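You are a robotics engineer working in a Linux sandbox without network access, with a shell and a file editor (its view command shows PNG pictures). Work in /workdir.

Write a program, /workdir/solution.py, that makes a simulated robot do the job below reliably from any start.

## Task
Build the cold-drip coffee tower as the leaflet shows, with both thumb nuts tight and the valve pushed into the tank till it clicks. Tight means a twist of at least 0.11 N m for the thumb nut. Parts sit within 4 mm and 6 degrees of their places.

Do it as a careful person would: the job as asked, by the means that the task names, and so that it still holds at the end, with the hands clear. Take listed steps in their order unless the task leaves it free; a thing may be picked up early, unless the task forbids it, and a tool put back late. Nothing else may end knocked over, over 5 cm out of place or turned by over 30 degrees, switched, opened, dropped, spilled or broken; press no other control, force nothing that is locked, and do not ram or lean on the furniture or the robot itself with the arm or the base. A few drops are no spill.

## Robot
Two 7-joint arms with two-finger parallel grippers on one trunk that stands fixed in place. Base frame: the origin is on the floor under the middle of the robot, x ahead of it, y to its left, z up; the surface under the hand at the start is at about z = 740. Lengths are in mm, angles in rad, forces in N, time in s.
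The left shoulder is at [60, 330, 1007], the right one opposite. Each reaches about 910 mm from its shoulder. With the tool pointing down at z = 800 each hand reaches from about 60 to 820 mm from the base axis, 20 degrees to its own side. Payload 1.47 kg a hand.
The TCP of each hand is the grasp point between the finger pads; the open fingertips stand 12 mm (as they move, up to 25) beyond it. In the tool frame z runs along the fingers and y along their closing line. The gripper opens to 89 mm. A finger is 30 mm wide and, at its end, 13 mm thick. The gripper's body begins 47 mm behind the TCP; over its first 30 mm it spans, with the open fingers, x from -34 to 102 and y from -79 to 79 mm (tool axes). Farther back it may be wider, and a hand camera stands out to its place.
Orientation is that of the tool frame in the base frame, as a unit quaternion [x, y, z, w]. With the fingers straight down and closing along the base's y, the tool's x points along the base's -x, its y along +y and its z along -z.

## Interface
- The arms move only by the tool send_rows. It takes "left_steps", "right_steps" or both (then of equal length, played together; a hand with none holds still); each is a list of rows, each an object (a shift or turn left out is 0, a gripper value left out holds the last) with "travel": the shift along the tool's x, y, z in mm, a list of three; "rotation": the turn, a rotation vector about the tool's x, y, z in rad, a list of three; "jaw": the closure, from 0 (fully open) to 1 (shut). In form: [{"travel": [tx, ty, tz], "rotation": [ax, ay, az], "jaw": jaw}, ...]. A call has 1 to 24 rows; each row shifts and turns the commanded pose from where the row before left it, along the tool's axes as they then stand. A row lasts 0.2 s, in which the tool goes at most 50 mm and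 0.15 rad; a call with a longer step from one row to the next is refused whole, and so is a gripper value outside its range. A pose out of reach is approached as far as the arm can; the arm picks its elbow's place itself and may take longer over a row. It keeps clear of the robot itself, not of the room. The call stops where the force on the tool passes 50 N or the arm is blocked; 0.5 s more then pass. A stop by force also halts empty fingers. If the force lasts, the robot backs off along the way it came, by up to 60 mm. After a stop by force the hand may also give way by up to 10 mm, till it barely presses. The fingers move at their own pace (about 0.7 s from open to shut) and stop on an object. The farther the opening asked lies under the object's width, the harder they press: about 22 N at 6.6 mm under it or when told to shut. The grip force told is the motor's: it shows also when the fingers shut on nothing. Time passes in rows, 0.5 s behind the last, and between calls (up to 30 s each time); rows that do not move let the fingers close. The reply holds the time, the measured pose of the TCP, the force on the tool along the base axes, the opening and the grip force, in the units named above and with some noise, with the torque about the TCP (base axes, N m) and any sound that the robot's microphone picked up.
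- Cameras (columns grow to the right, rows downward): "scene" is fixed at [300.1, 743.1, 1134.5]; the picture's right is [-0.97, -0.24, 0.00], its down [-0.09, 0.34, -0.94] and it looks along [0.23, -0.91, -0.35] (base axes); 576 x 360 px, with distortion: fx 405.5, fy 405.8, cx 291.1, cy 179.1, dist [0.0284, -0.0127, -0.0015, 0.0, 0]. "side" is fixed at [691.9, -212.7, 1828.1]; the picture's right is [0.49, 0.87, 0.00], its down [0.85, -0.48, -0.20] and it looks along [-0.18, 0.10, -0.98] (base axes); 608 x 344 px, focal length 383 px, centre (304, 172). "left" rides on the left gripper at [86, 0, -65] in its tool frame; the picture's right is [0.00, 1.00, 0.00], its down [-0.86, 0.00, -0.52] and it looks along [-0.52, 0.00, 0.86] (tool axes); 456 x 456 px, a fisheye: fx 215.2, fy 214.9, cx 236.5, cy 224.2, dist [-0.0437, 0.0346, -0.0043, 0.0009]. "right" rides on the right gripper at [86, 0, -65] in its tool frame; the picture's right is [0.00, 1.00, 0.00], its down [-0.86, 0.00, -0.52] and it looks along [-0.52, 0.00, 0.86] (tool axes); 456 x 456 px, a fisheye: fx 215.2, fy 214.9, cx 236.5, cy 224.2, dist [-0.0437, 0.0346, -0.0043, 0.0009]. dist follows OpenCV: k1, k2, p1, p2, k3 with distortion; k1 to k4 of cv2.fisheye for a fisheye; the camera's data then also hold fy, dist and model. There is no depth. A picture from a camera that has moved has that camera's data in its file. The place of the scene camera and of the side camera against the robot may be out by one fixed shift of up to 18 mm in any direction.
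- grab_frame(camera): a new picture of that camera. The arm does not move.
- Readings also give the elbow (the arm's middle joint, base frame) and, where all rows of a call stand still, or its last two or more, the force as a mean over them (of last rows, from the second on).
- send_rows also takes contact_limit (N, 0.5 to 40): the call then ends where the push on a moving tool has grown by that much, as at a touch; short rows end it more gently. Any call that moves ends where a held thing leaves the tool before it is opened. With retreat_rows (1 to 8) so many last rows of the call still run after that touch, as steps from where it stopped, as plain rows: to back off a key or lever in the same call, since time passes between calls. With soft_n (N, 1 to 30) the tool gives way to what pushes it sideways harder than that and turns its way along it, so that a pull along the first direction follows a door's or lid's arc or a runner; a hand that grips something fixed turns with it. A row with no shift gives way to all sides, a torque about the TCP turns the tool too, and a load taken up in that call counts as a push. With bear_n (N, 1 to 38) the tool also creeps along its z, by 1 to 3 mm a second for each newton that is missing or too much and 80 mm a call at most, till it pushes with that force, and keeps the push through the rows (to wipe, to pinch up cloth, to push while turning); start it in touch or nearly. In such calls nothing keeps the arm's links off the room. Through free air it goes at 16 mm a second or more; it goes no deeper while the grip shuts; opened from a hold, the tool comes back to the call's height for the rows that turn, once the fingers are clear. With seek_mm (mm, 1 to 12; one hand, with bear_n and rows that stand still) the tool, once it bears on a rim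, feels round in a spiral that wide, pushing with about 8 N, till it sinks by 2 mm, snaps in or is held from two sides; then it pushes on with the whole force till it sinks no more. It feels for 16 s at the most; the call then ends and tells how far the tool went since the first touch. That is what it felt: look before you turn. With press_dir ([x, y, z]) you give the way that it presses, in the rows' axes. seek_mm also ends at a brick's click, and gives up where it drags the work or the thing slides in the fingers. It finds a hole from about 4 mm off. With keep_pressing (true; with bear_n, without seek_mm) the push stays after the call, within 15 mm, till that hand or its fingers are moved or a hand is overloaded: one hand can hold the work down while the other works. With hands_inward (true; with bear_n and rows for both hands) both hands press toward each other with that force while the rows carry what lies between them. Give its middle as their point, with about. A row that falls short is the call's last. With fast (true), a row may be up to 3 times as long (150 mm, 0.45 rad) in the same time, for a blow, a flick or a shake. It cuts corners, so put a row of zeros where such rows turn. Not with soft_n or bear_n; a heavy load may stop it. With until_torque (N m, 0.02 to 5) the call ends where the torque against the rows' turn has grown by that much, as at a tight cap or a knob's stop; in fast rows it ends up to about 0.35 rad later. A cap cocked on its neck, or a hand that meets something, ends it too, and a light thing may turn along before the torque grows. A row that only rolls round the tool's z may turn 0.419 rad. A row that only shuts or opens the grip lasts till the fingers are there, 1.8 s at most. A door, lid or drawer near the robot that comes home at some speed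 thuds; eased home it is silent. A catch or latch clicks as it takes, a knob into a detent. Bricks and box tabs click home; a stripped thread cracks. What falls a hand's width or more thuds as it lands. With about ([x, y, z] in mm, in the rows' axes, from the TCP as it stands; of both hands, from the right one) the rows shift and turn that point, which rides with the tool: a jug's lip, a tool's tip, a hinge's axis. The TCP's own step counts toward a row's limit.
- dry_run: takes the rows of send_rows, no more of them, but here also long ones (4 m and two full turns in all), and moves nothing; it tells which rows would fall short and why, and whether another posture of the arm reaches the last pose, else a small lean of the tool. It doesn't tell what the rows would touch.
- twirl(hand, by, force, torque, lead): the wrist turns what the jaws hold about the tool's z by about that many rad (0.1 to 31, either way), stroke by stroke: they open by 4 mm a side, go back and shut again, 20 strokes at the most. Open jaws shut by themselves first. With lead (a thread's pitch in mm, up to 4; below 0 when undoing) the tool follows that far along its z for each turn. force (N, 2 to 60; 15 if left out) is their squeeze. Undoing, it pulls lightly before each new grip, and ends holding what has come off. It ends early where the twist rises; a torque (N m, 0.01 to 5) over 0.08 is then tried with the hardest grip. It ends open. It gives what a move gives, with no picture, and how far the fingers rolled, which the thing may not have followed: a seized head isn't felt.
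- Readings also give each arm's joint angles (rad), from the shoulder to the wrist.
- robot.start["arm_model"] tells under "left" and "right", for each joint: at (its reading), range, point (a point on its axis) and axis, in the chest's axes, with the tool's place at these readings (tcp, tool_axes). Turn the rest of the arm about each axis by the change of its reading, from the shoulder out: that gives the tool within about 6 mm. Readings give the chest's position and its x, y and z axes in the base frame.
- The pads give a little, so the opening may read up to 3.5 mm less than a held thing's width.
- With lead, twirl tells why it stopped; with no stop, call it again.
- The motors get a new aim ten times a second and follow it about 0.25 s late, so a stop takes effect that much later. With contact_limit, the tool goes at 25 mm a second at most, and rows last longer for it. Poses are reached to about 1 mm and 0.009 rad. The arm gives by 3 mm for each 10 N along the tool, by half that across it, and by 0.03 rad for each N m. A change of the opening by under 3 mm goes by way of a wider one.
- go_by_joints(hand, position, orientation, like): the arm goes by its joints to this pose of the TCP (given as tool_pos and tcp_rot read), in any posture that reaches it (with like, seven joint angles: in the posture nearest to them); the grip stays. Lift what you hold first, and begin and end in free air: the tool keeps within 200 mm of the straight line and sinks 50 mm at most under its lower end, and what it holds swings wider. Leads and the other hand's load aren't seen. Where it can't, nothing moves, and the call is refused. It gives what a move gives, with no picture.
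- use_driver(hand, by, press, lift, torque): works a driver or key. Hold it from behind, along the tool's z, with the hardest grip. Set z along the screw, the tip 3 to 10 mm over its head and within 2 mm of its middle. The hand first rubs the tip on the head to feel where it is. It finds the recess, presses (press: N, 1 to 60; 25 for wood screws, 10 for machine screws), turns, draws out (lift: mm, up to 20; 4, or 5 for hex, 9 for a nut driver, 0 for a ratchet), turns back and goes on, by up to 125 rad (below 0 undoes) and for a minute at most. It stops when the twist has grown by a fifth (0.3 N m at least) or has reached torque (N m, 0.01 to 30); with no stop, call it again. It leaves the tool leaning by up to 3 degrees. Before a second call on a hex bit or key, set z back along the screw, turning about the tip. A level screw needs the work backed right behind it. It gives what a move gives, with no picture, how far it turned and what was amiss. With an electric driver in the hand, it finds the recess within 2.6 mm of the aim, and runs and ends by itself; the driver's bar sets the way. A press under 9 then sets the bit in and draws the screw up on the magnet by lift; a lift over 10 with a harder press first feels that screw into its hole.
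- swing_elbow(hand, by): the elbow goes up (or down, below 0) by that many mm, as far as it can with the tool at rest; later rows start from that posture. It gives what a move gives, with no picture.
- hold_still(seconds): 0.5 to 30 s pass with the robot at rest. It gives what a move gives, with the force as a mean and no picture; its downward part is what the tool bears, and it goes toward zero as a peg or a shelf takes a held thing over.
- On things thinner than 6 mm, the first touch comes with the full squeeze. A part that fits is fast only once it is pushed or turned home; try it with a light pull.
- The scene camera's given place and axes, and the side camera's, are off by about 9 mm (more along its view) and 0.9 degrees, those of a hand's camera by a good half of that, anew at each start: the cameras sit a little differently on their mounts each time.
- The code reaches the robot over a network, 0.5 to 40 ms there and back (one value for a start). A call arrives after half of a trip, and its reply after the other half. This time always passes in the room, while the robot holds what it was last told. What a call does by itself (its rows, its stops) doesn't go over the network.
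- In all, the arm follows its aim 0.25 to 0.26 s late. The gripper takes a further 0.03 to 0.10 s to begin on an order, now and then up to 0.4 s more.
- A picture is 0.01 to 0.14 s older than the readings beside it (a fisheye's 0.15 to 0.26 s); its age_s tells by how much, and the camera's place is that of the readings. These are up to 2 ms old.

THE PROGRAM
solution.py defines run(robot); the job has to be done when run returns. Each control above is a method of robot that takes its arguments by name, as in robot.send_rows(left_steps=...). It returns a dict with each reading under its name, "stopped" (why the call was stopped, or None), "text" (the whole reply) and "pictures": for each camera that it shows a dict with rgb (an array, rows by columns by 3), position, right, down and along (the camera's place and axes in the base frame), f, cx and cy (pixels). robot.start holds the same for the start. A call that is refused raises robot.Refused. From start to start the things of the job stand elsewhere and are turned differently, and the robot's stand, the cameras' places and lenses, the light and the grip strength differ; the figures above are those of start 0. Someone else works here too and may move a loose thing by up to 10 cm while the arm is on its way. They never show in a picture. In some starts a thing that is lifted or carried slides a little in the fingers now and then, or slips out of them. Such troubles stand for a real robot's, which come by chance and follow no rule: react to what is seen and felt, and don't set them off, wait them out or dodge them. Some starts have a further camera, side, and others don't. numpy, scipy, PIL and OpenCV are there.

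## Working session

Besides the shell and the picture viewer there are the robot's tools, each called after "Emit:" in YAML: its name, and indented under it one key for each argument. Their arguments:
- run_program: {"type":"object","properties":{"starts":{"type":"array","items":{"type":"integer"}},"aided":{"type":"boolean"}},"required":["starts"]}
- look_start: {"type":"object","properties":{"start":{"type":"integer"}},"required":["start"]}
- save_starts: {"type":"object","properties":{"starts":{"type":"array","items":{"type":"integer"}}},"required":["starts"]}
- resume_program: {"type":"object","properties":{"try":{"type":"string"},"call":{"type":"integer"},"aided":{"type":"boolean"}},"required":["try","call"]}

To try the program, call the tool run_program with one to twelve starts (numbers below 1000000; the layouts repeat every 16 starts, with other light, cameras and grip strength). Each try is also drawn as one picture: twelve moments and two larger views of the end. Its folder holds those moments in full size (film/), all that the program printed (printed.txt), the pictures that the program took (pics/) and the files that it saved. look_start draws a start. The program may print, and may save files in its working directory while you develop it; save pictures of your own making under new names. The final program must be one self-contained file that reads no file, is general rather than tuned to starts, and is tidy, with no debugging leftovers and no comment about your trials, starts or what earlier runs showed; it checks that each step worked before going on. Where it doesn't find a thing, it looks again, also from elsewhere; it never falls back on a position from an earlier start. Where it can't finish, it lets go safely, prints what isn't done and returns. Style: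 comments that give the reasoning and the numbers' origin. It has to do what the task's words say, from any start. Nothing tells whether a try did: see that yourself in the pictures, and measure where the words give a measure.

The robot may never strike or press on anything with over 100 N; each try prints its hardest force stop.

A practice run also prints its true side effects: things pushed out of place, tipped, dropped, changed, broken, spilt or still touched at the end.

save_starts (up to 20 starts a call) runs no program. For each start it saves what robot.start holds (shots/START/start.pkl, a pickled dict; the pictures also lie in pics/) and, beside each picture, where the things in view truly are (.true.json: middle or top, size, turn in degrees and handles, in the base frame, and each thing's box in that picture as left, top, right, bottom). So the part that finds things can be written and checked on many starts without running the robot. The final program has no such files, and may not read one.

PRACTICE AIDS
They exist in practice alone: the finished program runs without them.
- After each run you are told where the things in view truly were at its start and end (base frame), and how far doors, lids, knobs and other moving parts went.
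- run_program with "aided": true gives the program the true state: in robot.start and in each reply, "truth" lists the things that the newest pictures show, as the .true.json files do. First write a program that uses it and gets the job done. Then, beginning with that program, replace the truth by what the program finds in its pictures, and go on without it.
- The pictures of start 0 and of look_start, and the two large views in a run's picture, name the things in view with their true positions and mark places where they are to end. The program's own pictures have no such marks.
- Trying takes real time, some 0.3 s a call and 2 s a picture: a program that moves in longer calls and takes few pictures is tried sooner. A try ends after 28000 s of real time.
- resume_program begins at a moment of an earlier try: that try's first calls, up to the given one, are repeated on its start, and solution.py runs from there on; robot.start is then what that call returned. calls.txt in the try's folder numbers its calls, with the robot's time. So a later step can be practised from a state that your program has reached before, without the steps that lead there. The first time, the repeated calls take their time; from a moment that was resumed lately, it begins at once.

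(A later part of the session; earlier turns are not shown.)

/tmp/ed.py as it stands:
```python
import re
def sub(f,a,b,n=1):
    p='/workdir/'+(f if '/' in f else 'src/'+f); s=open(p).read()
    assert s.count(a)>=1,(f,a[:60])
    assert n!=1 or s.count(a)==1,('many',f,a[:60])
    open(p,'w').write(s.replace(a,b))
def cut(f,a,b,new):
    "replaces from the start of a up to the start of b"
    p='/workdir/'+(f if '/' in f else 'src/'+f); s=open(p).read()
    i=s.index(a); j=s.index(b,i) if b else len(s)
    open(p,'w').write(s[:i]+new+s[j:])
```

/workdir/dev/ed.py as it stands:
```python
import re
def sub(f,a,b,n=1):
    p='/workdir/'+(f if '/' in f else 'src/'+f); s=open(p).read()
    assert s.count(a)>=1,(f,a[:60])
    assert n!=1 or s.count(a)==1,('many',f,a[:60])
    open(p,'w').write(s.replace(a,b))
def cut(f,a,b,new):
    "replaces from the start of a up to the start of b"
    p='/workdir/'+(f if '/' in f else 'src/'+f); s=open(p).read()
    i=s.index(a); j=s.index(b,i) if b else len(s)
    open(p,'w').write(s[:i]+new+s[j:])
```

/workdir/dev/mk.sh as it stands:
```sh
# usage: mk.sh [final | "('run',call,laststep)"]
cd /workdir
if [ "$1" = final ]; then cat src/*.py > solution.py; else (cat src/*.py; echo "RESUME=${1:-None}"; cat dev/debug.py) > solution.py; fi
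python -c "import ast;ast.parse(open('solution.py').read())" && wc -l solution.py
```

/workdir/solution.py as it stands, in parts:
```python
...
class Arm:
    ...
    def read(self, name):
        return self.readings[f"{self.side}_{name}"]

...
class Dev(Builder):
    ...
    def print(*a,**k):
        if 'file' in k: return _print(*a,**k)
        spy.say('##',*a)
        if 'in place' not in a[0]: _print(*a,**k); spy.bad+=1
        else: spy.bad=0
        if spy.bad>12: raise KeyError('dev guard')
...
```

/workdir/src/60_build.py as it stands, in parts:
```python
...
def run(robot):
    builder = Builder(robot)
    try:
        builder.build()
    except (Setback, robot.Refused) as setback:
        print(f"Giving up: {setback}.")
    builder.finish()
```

```bash
cd /workdir; for r in runs/038_*; do echo "=== $r"; grep -E '##|met |astray|adopt|swing|stray|confirm False|RING|set down|found again' $r/log.txt | grep -v 'is in place' | cut -c1-230; grep 'pokes' $r/log.txt | awk -F, 'NF>9' | cut -c1-260; done
```

```text
=== runs/038_start106
352 597     astray left [ 0.78  0.72 -0.67  1.68  0.53  0.94 -1.67] [ 0.18  0.59  0.06  1.7  -0.04  0.85 -1.31] 1.9
518 1143     astray left [ 0.1   0.45  0.89  1.43 -0.33  1.43 -1.33] [ 1.64  0.65 -1.28  1.4   0.64  1.55 -1.92] 3.0
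615 1300 ## Setback: the tank lid has left the fingers.
617 1302 ## Looking for the tank lid again.
636 1334   found again tank lid [449. 172. 757.] err [0.3 0.7 0.6] tilt 0/0
699 1442 ## The tower is built.
213 359   let go: off plan [-0.6  0.1 -0.1] pokes [225.0, 227.6, 225.0, 227.1, 223.9, 227.4, 224.9, 228.5, 224.8, 228.6, 224.9, 229.0, 224.9, 227.4, 224.6, 227.8, 224.7, 228.7, 134.9]
=== runs/038_start115
202 356     astray left [ 1.    0.92 -0.64  1.13  0.52  1.25 -2.23] [ 0.59  0.81  0.07  1.17 -0.06  1.16 -1.96] 5.7
211 366     astray left [ 1.    0.92 -0.64  1.14  0.53  1.24 -2.23] [ 0.58  0.81  0.07  1.17 -0.06  1.16 -1.96] 1.7
328 556     astray left [ 0.94  0.62 -0.72  1.86  0.53  0.87 -1.61] [ 0.25  0.48  0.05  1.88 -0.03  0.78 -1.24] 1.8
599 1282 ## The tower is built.
=== runs/038_start126
80 137     astray left [ 0.11  0.94  0.74  0.98 -0.57  1.41  0.24] [ 0.47  0.82 -0.    1.01 -0.    1.32 -0.  ] 1.3
150 269     astray right [ 0.88  1.11 -0.63  0.92  0.59  1.25 -1.2 ] [ 0.58  1.02  0.03  0.95 -0.03  1.17 -0.97] 1.6
159 283     astray right [ 0.89  1.12 -0.65  0.92  0.62  1.26 -1.21] [ 0.58  1.02  0.03  0.95 -0.03  1.17 -0.97] 0.8
228 403     astray right [ 0.09  0.65 -0.86  1.84  0.6   0.94 -0.  ] [-0.65  0.46 -0.01  1.87  0.01  0.82  0.38] 1.8
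240 417     astray right [ 0.1   0.67 -0.89  1.84  0.64  0.95  1.02] [-0.61  0.46 -0.05  1.87  0.03  0.82  1.41] 1.3
271 468     astray right [ 0.14  0.82 -0.75  1.55  0.63  1.02  1.57] [-0.36  0.66 -0.08  1.58  0.07  0.9   1.89] 0.8
283 487     astray right [ 0.12  0.81 -0.72  1.56  0.6   1.    1.59] [-0.36  0.66 -0.08  1.58  0.07  0.9   1.89] 1.4
328 565   set down [639.   42.4 760. ]
338 586     astray right [ 0.84  1.03 -0.51  1.03  0.47  1.18 -1.2 ] [ 0.55  0.96  0.04  1.06 -0.03  1.12 -0.99] 2.4
347 600     astray right [ 0.91  1.06 -0.65  1.04  0.6   1.21 -1.26] [ 0.55  0.96  0.04  1.06 -0.03  1.12 -1.  ] 0.5
471 930   set down [538.2 135.  748. ]
543 1189     astray right [-0.34  0.94  0.72  1.07 -0.58  1.32  0.82] [ 0.06  0.82 -0.02  1.09  0.01  1.23  0.56] 1.6
658 1364 ## The tower is built.
383 646   let go: off plan [-0.5  0.8 -0.1] pokes [247.2, 250.1, 248.0, 250.2, 246.5, 249.5, 248.1, 250.6, 247.6, 250.7, 224.9]
=== runs/038_start127
315 548   set down [589.   96.1 760. ]
606 1303 ## The tower is built.
=== runs/038_start128
150 268     astray right [ 1.11  0.97 -0.56  1.18  0.5   1.13 -0.94] [ 0.76  0.88  0.03  1.2  -0.02  1.06 -0.7 ] 1.1
159 281     astray right [ 1.13  0.99 -0.6   1.16  0.54  1.15 -0.96] [ 0.76  0.89  0.03  1.19 -0.02  1.06 -0.7 ] 1.0
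245 418     astray right [ 0.4   0.88 -0.79  1.29  0.7   1.33 -1.92] [ 0.39  0.11  0.01  1.82 -0.    1.21 -1.43] 357.4
245 418 ## Setback: the filter disc has left the fingers.
247 421 ## Looking for the filter disc again.
270 451   found again filter disc [ 684. -373.  767.] err [-0.2  0.  -0. ] tilt 0/0
289 481     astray right [ 0.41  0.79 -0.66  1.49  0.53  1.05 -2.46] [-0.14  0.67  0.09  1.5  -0.06  0.97 -2.13] 3.8
327 538     astray right [ 0.36  0.45 -0.87  2.18  0.53  0.73 -2.44] [-0.56  0.29  0.07  2.21 -0.03  0.64 -2.04] 3.1
337 550     astray right [ 0.33  0.43 -0.84  2.19  0.5   0.72 -2.42] [-0.56  0.29  0.07  2.21 -0.03  0.64 -2.04] 0.8
479 936   set down [443.8 150.  748. ]
636 1333     astray right [ 1.43  0.99 -0.6   1.18  0.6   1.08 -0.83] [ 1.05  0.9   0.03  1.2   0.01  0.99 -0.56] 1.6
668 1381 ## The tower is built.
=== runs/038_start129
472 926     astray right [ 0.5   0.79  0.21  1.32 -0.19  1.05  0.34] [ 0.33  0.54 -0.    1.1   0.    1.5   0.07] 300.3
472 926 ## Setback: the thumb nut has left the fingers.
474 928 ## Looking for the thumb nut again.
496 966   found again thumb nut [554.  93. 757.] err [-0.4 -0.6  0.1] tilt 0/0
505 987     astray right [-0.08  0.72  0.89  0.94 -0.54  1.68  0.72] [ 0.38  0.57 -0.01  0.98  0.01  1.58  0.48] 1.3
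527 1042   confirm False 3 [] err [-29.4 -81.6   0.1] tilt 0/0
527 1042   stray thumb nut err [-29.4 -81.6   0.1] tilt 0/0
527 1042 ## Looking for the thumb nut again.
527 1042   found again thumb nut [582. 175. 757.] err [-0.9 -0.   0.1] tilt 0/0
541 1084   set down [538.8 150.  748. ]
706 1516   set down [538.8 105.  748. ]
757 1604 ## The tower is built.
204 353   let go: off plan [ 1.8  0.2 -0.1] pokes [224.8, 227.9, 224.7, 227.7, 224.7, 227.4, 224.7, 228.8, 224.3, 226.6, 224.5, 227.5, 224.7, 227.5, 135.2]
381 643   let go: off plan [1.6 0.3 0.5] pokes [248.5, 250.9, 248.6, 251.5, 248.9, 251.7, 249.0, 251.2, 248.9, 251.7, 248.8, 250.9, 225.6]
=== runs/038_start130
161 276     astray right [ 1.26  0.9  -0.61  1.32  0.53  1.08 -0.99] [ 0.84  0.81  0.03  1.33 -0.02  1.   -0.7 ] 1.2
280 465   met stopped in row 7 (right hand): the force on the tool changed by as much as was asked; the  [-0.1  0.3 10.6] [-0.   0.  -0.3] F [0.0, 0.9, 0.0] [-0.01, -0.01, 0.02] gap 55.1 way 8
280 465 ## Setback: the fingers met something on their way in.
304 506     astray right [-1.7   0.36  1.12  2.38 -0.53  0.68 -0.96] [-0.6   0.16  0.03  2.4  -0.01  0.58 -1.35] 2.5
312 516   confirm False 3 [(0.04, 0), (0.06, 4), (0.2, 132)] err [-49.4  18.1   0.6] tilt 0/0
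312 516   stray drip spreader err [-49.4  18.1   0.6] tilt 0/0
312 516 ## Looking for the drip spreader again.
333 548   found again drip spreader [ 469. -576.  749.] err [-0.3  1.   0.7] tilt 0/0
372 610     astray right [ 0.49  1.19  0.64  0.78 -0.61  1.31  2.51] [ 0.77  1.1  -0.07  0.81  0.06  1.23  2.29] 1.5
381 622     astray right [ 0.48  1.19  0.66  0.78 -0.63  1.31  2.52] [ 0.77  1.1  -0.07  0.82  0.06  1.23  2.29] 1.9
425 696     astray left [ 1.08  0.73 -0.77  0.95  0.49  1.62 -1.36] [ 0.67  0.62  0.03  0.97 -0.02  1.55 -1.14] 1.8
656 1331 ## The tower is built.
=== runs/038_start131
210 362     astray left [ 0.99  0.92 -0.64  1.13  0.52  1.25 -1.18] [ 0.61  0.82  0.03  1.17 -0.03  1.16 -0.93] 1.0
219 376     astray left [ 0.99  0.91 -0.62  1.15  0.51  1.24 -1.44] [ 0.6   0.82  0.04  1.17 -0.03  1.16 -1.19] 1.5
335 559     astray left [ 0.95  0.62 -0.74  1.86  0.54  0.87 -1.62] [ 0.25  0.48  0.05  1.88 -0.03  0.78 -1.24] 1.3
443 889     astray left [-0.09 -0.5   0.8   2.58  1.85  0.47  0.59] [ 0.9   0.01  0.16  2.08  2.29 -0.02  0.86] 245.6
443 889 ## Setback: the thumb nut has left the fingers.
445 891 ## Looking for the thumb nut again.
545 1061   found again thumb nut [637.  35. 753.] err [-0.5 -1.2  1.1] tilt 91/90
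757 1563 ## The tower is built.
=== runs/038_start132
96 180     astray right [ 0.1   0.76  0.8   0.85 -0.77  1.75  1.78] [ 0.49  0.65 -0.06  0.88 -0.23  1.61  1.58] 1.7
310 532 ## Setback: the drip spreader has left the fingers.
312 535 ## Looking for the drip spreader again.
330 558   found again drip spreader [ 478. -391.  757.] err [0.1 1.  0.6] tilt 0/0
666 1376 ## The tower is built.
=== runs/038_start133
161 284     astray right [-0.18  0.14  0.1   2.14  0.21  0.91  0.18] [ 0.65  0.45 -0.    1.49  0.    1.2   0.13] 475.7
161 284 ## Setback: the carafe has left the fingers.
163 286 ## Looking for the carafe again.
182 313   found again carafe [ 528. -369.  785.] err [-0.1 -0.5  0.5] tilt 0/0
714 1456 ## The tower is built.
659 1369   let go: off plan [-2.6 -1.4 -1.7] pokes [234.6, 237.9, 234.9, 237.5, 234.2, 236.9, 235.2, 238.8, 216.1, 215.3]
=== runs/038_start134
205 360   confirm False 3 [] err [32.2 59.9 11. ] tilt 0/72
205 360   stray grounds chamber err [32.2 59.9 11. ] tilt 0/72
205 360 ## Looking for the grounds chamber again.
205 360   found again grounds chamber [ 424. -423.  772.] err [-0.2  0.6  0.2] tilt 72/72
321 565     astray right [ 0.86  1.14 -0.51  0.81  0.49  1.27 -1.14] [ 0.63  1.09  0.03  0.82 -0.03  1.23 -0.96] 1.6
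330 578     astray right [ 0.87  1.19 -0.6   0.76  0.57  1.32 -1.16] [ 0.63  1.1   0.03  0.82 -0.03  1.23 -0.96] 2.1
685 1405 ## The tower is built.
538 1021   let go: off plan [ 1.3 -3.8  0. ] pokes [248.1, 250.9, 248.0, 251.9, 248.2, 252.1, 248.1, 251.2, 248.2, 251.5, 248.0, 251.0, 247.6, 249.6, 248.1, 252.1, 248.2, 250.8, 248.1, 251.1, 248.1, 251.1, 247.9, 251.1, 247.9, 251.3, 248.0, 250.6, 249.4, 248.9
=== runs/038_start135
97 181     astray right [ 0.02  0.82  0.7   0.77 -0.4   1.43 -0.37] [ 0.29  0.76  0.03  0.75  0.12  1.41 -0.54] 1.7
196 352     astray left [ 0.3   0.86  0.84  0.8  -0.46  1.53 -2.39] [ 0.6   0.75  0.1   0.81  0.09  1.48 -2.59] 1.3
205 363     astray left [ 0.3   0.84  0.81  0.83 -0.44  1.51 -2.38] [ 0.6   0.74  0.1   0.83  0.09  1.47 -2.58] 2.6
353 619     astray left [ 0.3   0.87  0.85  0.79 -0.48  1.54 -2.38] [ 0.61  0.75  0.08  0.81  0.1   1.48 -2.59] 1.5
362 630     astray left [ 0.29  0.86  0.88  0.82 -0.49  1.53 -2.37] [ 0.61  0.74  0.08  0.83  0.1   1.48 -2.59] 2.0
600 1288     astray right [ 0.73  0.71  0.01  1.35 -0.33  0.95  1.15] [ 0.51  0.19 -0.02  1.39 -0.22  1.42  1.03] 353.9
600 1288 ## Setback: the tank lid has left the fingers.
602 1290 ## Looking for the tank lid again.
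626 1328   found again tank lid [577.  98. 757.] err [-1.   0.2  0.6] tilt 0/0
689 1431 ## The tower is built.
```

```bash
cd /workdir; cat src/10_geometry.py; sed -n 135,290p src/28_find.py
```

```text
"""Builds the cold-drip coffee tower of the leaflet.

The hand cameras are calibrated from a ring of views, and every thing is found by matching a model of its shape to
the colours and edges in several pictures. The things then serve as obstacles for planning holds and ways. Each part
is looked at from close by before it is taken, its place in the fingers and the tower are measured again just above
its seat, it is lowered by feel, and it is looked at once more when it sits. Whatever has been moved, has slipped or
sits badly is sought and taken again.

Lengths are in mm, forces in N, and angles in rad unless degrees are named.
"""
import copy
import functools
import itertools
import math
import re

import cv2
import numpy as np
from scipy.optimize import least_squares
from scipy.sparse.csgraph import dijkstra
from scipy.spatial.transform import Rotation

UP = np.array([0.0, 0.0, 1.0])
TABLE = 740.0       # the height of the table top, as the robot's description gives it


class Setback(Exception):
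    """A step did not work out, but may at another try; the text says what was seen or felt."""


class Missing(Setback):
    """A thing is not to be seen anywhere on the table."""

    def __init__(self, kind):
        super().__init__(f"the {kind.name} is nowhere to be seen")


class Slip(Setback):
    """A load has left the fingers."""


# ------------------------------------------------------------------ geometry
# A pose is a 4 x 4 matrix in mm; most helpers also take stacks of them.

def unit(v):
    v = np.asarray(v, float)
    return v / (np.linalg.norm(v, axis=-1, keepdims=True) + 1e-12)


def pose(position=(0, 0, 0), turn=(0, 0, 0)):
    """The pose with this position and rotation vector."""
    position, turn = np.broadcast_arrays(np.asarray(position, float), np.asarray(turn, float))
    out = np.zeros(position.shape[:-1] + (4, 4))
    out[..., :3, :3] = Rotation.from_rotvec(turn.reshape(-1, 3).copy()).as_matrix().reshape(out[..., :3, :3].shape)
    out[..., :3, 3] = position
    out[..., 3, 3] = 1.0
    return out


def spin(angle):
    """A turn about z."""
    return pose(turn=np.multiply.outer(angle, UP))


def pitch(angle):
    """A turn about y."""
    return pose(turn=np.multiply.outer(angle, [0.0, 1.0, 0.0]))


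def inverse(frame):
    return np.linalg.inv(frame)


def shifted(frame, by):
    """The pose moved by a vector of the base frame."""
    out = np.array(frame)
    out[..., :3, 3] += by
    return out


def carry(frame, points):
    """Points (n x 3) given in a frame, in that frame's parent."""
    return points @ np.swapaxes(frame[..., :3, :3], -1, -2) + frame[..., None, :3, 3]


def turn_between(a, b):
    """The rotation vector, in base axes, that takes orientation a to b."""
    step = b[..., :3, :3] @ np.swapaxes(a[..., :3, :3], -1, -2)
    return Rotation.from_matrix(step.reshape(-1, 3, 3)).as_rotvec().reshape(step.shape[:-1])


def along_axis(position, axis):
    """The pose whose z is the axis, reached from upright by the shortest turn."""
    axis = unit(axis)
    about = np.cross(UP, axis) + [1e-9, 0, 0]
    return pose(position, unit(about) * np.arccos(np.clip(axis[..., 2:], -1, 1)))


def lean_of(frame):
    """The angle of a pose's z from the vertical, in degrees."""
    return math.degrees(math.acos(np.clip(frame[2, 2], -1, 1)))


def heading_of(frame):
    return math.atan2(frame[1, 0], frame[0, 0])


def apart(a, b):
    return float(np.linalg.norm(a[:3, 3] - b[:3, 3]))


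def sweep(a, b):
    """About how far the hand's outermost point, 110 mm from the TCP, goes between two poses."""
    cosine = (np.sum(a[..., :3, :3] * b[..., :3, :3], (-1, -2)) - 1) / 2
    return np.linalg.norm((a - b)[..., :3, 3], axis=-1) + 110 * np.arccos(np.clip(cosine, -1, 1))


def steps_between(a, b, step):
    """Poses on the straight way from a to b, at most step mm and 0.12 rad apart; a is left out."""
    shift, turn = (b - a)[:3, 3], a[:3, :3].T @ turn_between(a, b)
    count = max(1, math.ceil(np.linalg.norm(shift) / step), math.ceil(np.linalg.norm(turn) / 0.12))
    return [shifted(a @ pose(turn=turn * i / count), shift * i / count) for i in range(1, count + 1)]
    """The best pose near a hint, and how well its edges match, for each way in which a kind rests.

    With propped, these are instead other leans, in bands: those of a thing that lies against another.
    """
    random, step = np.random.default_rng(1), 4 / kind.size
    bands = resting(*[(lean, 0) for lean in (20, 55, 90, 125, 160)] if kind.round else [(12, 14), (-12, 14)])
    # How far a spot's numbers may be from the hint, and how finely they are varied; the last three if propped.
    wide = np.array([6, 6, 9, 2, 0.2, 0] if kind.round else [11, 11, 0.04, 8, 0.15, 0.12])
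    fine = np.array([2.5, 2.5, step, 1.5, step, 0] if kind.round else [2.5, 2.5, step, 2.5, 3 * step, step])
    for rest in bands if propped else kind.rests:
        turning = abs(math.sin(rest[4])) > 1e-3 or not kind.round
        free = np.array([1, 1, turning] + [propped] * 3)
        spots = hint + rest + random.normal(0, wide * np.maximum(free, [0, 0, 1, 0, 0, 0]),
                                            (200 + 300 * turning + 300 * propped, 6))
        yield breed(kind, spots, np.tile(fine * free, (25 if propped else 10, 1)), views, others)


def certainty(thing, views, others, by_colour=True):
    """How surely a thing is where it is thought to be: 0.3 to 0.55 where it is, seldom over 0.25 elsewhere.

    Edges must run its way and lie within a pixel of its own; and its colour must show, unless that is waived.
    """
    others = [other for other in others if other is not thing]
    (edges,), (colour,) = likeness(thing.kind, thing.pose[None], views, others)
    misses = np.hstack([found[2] * found[3] for view in views
                        for found in [view.edges_of(thing.kind, thing.pose, others, 1.0)]])
    sharp = np.exp(-misses ** 2 / 0.7).sum() / (len(misses) + 5)
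    return math.sqrt(max(edges, 0) * sharp) * (min(1.0, colour / thing.kind.tinge) if by_colour else 1.0)


FLAT = (5, 5, 0.01, 1e-4, 1e-4, 0.1)        # the doubt about a thing that stands flat at a known height
ASLANT = (5, 5, 1.5, 0.05, 0.05, 0.1)


def bore_odds(nut, views):
    """A factor for a nut's certainty, from its ends: they look alike but for the dark bore in the foot."""
    foot, top = 0.0, 0.0
    for view, (z, up) in itertools.product(views, ((0.0, -1), (2 * NUT.middle[2], 1))):
        inner, outer = (carry(nut.pose, circle(radius, z)[:, :3]) for radius in (2, 6))
        facing = up * unit(view.pose[:3, 3] - inner.mean(0)) @ nut.pose[:3, 2]
        if facing > 0.25 and view.cells(outer)[2].all():
            inner, outer = (np.percentile(view.rgb[view.cells(ring)[:2]][:, 0], 25) for ring in (inner, outer))
            # A bore has under 0.75 of the brightness of the face around it, and a plain middle over 0.85.
            dark = facing * np.clip(4 - 5 * inner / (outer + 1), -1, 1)
            foot, top = foot + dark * (up < 0), top + dark * (up > 0)
    return 0.7 if top > foot + 0.2 and max(top, -foot) > 0.2 else 1.2 if foot > 0.2 else 1.0


def appraise(kind, frame, views, others, by_colour, doubt=None):
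    """Fits a kind to its edges from some pose on: (certainty, thing)."""
    thing = Thing(kind, frame)
    fit([thing], views, others, doubt or (FLAT if abs(frame[2, 2]) > 0.9999 else ASLANT))
    # Upside down, a thing has much the same outline, and it seldom lies so.
    odds = bore_odds(thing, views) if kind is NUT else 0.9 if thing.pose[2, 2] < -0.7 else 1.0
    return odds * plausible(thing, others) * certainty(thing, views, others, by_colour), thing


def end_for_end(kind, frame):
    """The pose of a thing with its key turned round in its place, and as high up as before."""
    turned = frame @ pose(2 * kind.key.centre) @ pitch(math.pi)
    return shifted(turned, (carry(frame, kind.skin)[:, 2].min() - carry(turned, kind.skin)[:, 2].min()) * UP)


def likeliest(results):
    return max(results, key=lambda result: result[0], default=(0.0, None))


def identify(kind, hint, views, others, by_colour, propped=False):
    """How a kind would best rest near a hint: (certainty, thing)."""
    guess = Thing(kind, at_rest(kind, hint + kind.rests[:1], others)[0])
    views = best_views(guess, views, others)
    bred = list(resting_poses(kind, hint, views, others, propped)) if len(views) > 1 else []
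    bred += [(end_for_end(kind, frame), edges) for frame, edges in bred if kind is NUT]
    results = [appraise(kind, frame, views, others, by_colour) for frame, edges in bred
               if edges > 0.6 * max(0.1, *(rival for _, rival in bred))]
    return likeliest([(0.0, guess)] + results)


def plausible(thing, others):
    """Whether a thing's key is outside all other things."""
    key = carry(thing.pose, thing.kind.key.centre[None])
    return all(other.kind.distance(carry(inverse(other.pose), key))[0] > 0 for other in others)


def recognise(kind, hints, views, others, by_colour=True, known=()):
    """Matches of a kind near some hints, added to those known: each a (certainty, thing)."""
    results = [identify(kind, hint, views, others, by_colour) for hint in hints]
    # A shelf that is 15 degrees aslant still matches fairly well as a flat one.
    if likeliest([*results, *known])[0] < CLEAR + 0.08 * (kind in SHELVES):
        # A propped pose has more freedom to match by chance, and so counts for less.
        for i in np.argsort([-mark for mark, _ in results], kind="stable")[:2]:
            mark, thing = identify(kind, hints[i], views, others, by_colour, propped=True)
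            results.append((0.85 * mark, thing))
    return [*results, *known]


def find(kind, views, others, area, least=SURE, mirages=()):
    """The best match of a kind in an area that none of the other things explains; None if none is good.

    Mirages are matches that a close look has not borne out; only a very good match counts at their places.
    """
    def haunted(thing):
        return any(false.kind is kind and np.linalg.norm(false.middle - thing.middle) < 10 for false in mirages)

    hints = (round_hints if kind.round else square_hints)(kind, views, others, area)[:8]
    mark, thing = likeliest((mark, thing) for mark, thing in recognise(kind, hints, views, others)
                            if mark > 1.2 * CLEAR or not haunted(thing))
    return thing if mark > least else None


def find_on(shelf, kind, views, others):
    """A round thing that has fallen on a shelf, or None."""
    corners = carry(shelf.pose, shelf.kind.skin)
    low, high = corners.min(0), corners.max(0)
    rest = [other for other in others if other is not shelf]
    hints = round_hints(kind, views, rest, (*low[:2], *high[:2]), high[2] - TABLE)
    mark, thing = likeliest(recognise(kind, hints[:3], views, others))
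    return thing if mark > CLEAR else None


def find_close(thing, views, others):
    """The best match for a thing about where it was: (certainty, thing)."""
    kind = thing.kind
    # From close by, a pale thing's faces look as plain as the table.
    by_colour = kind.key.colour != PALE
    # Its old pose has already matched other views, and counts for a little more; a new lean counts for less.
    known = [(odds * mark, old) for odds, doubt in ((1.08, None), (0.88, ASLANT))
             for mark, old in [appraise(kind, thing.pose, views, others, by_colour, doubt)]]
    hint = np.r_[carry(thing.pose, kind.key.centre[None])[0, :2], heading_of(thing.pose), 0, 0, 0]
    return likeliest(recognise(kind, [hint], views, others, by_colour, known))


def match_tower(tower, frame, views, others):
    """Fits a copy of the tower to its edges, from some pose of the stand on: (certainty, the stand)."""
    trial = [Thing(thing.kind, frame @ inverse(tower[0].pose) @ thing.pose) for thing in tower]
    fit(trial, views, trial + others, FLAT, reaches=(5, 3, 2, 1.2, 1.2))
    # The lower parts may be hidden or in shadow, so it is enough that one part shows well.
    return max(certainty(thing, views, trial + others, by_colour=False) for thing in trial), trial[0]


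def find_tower(tower, views, others):
    """The best match for the tower within about 10 cm and 30 degrees of where it was: (certainty, the stand)."""
    known = match_tower(tower, tower[0].pose, views, others)
    if known[0] > 1.2 * CLEAR:      # of a tower that stands a little aside, some long edges may still match
        return known
    shelves = [Slab(168, 58, step.seat, step.seat + 11, step.kind.key.colour, "top foot")
               for step in STEPS[:len(tower) - 1] if step.kind in SHELVES]
    kind, frame = Kind("tower", STAND.solids + shelves, round_=False), tower[0].pose
    random, scale = np.random.default_rng(1), np.array([1, 1, 0.007, 0, 0, 0])
    for scatter, count, spread in (55, 2000, 8), (5, 200, 2.5):
        spots = np.r_[frame[:2, 3], heading_of(frame), 0, 0, 0] + random.normal(0, scatter * scale, (count, 6))
        frame = breed(kind, spots, np.tile(spread * scale, (25, 1)), views, others)[0]
    mark, stand = match_tower(tower, frame, views, others)
    return (mark, stand) if 0.85 * mark > known[0] else known
```

```bash
cd /workdir; bash dev/mk.sh final; python -m pyflakes solution.py 2>&1 | head; grep -n -i -E "start [0-9]|trial|run [0-9]|earlier|debug|TODO|pickle|open\(" solution.py | head -30; ls runs/038_start129 | head -5; ls runs/038_start129/film
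```

```text
2218 solution.py
python3.13: No module named pyflakes
909:    trial = [Thing(thing.kind, frame @ inverse(tower[0].pose) @ thing.pose) for thing in tower]
910:    fit(trial, views, trial + others, FLAT, reaches=(5, 3, 2, 1.2, 1.2))
912:    return max(certainty(thing, views, trial + others, by_colour=False) for thing in trial), trial[0]
1763:                trial = Thing(thing.kind, thing.pose)
1765:                fit([trial], good, others, FLAT)
1767:                if (certainty(trial, good, others, thing.kind.key.colour != PALE) < 0.4 * SURE
1768:                        and certainty(trial, good, others, by_colour=False) < SURE):
1898:        earlier, sought = [], [part]
1908:            lost = [] if self.confirm(part, views + earlier) else [part]
1909:            earlier = [] if lost else views + earlier[:3]
2067:        for trial in range(2 * len(spiral)):
2075:                centre, point, least, since = offset, 0, short, trial
2078:            if trial - since >= 12 and short < 15 and step.kind not in (NUT, VALVE):
2102:            trial = Thing(part.kind, self.seat_of(step, guess))
2103:            fit([trial], views, others, (3, 3, 3, 0.05, 0.05, 0.05))
2105:            results.append((certainty(trial, views, others, by_colour=False) * (1.15 if guess == height else 1), trial))
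calls.txt
d001_survey.pkl
d002_tower.pkl
d003_confirm.pkl
d004_grip.pkl
00_0s.png
01_41s.png
02_104s.png
03_167s.png
04_240s.png
05_337s.png
06_531s.png
07_734s.png
08_932s.png
09_1091s.png
10_1395s.png
11_1604s.png
```

```bash
cd /workdir; cat > /tmp/e.py <<'E'
exec(open('/workdir/dev/ed.py').read())
sub('60_build.py','for trial in range(2 * len(spiral))','for poke in range(2 * len(spiral))')
sub('60_build.py','offset, 0, short, trial','offset, 0, short, poke')
sub('60_build.py','if trial - since','if poke - since')
sub('60_build.py','''    except (Setback, robot.Refused) as setback:
        print(f"Giving up: {setback}.")
''','''    except Exception as trouble:        # whatever it is, the hands are to end empty and clear
        print(f"Giving up: {trouble}.")
''')
E
python /tmp/e.py; bash dev/mk.sh final; tail -12 solution.py; cp solution.py dev/final_v2.py
```

```text
2218 solution.py
                print(f"The {arm.side} hand can't be taken out of the way: {setback}.")
        left = [step.kind.name for step in STEPS if step not in self.done]
        print("Not done: " + ", ".join(left) + "." if left else "The tower is built.")


def run(robot):
    builder = Builder(robot)
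    try:
        builder.build()
    except Exception as trouble:        # whatever it is, the hands are to end empty and clear
        print(f"Giving up: {trouble}.")
    builder.finish()
```

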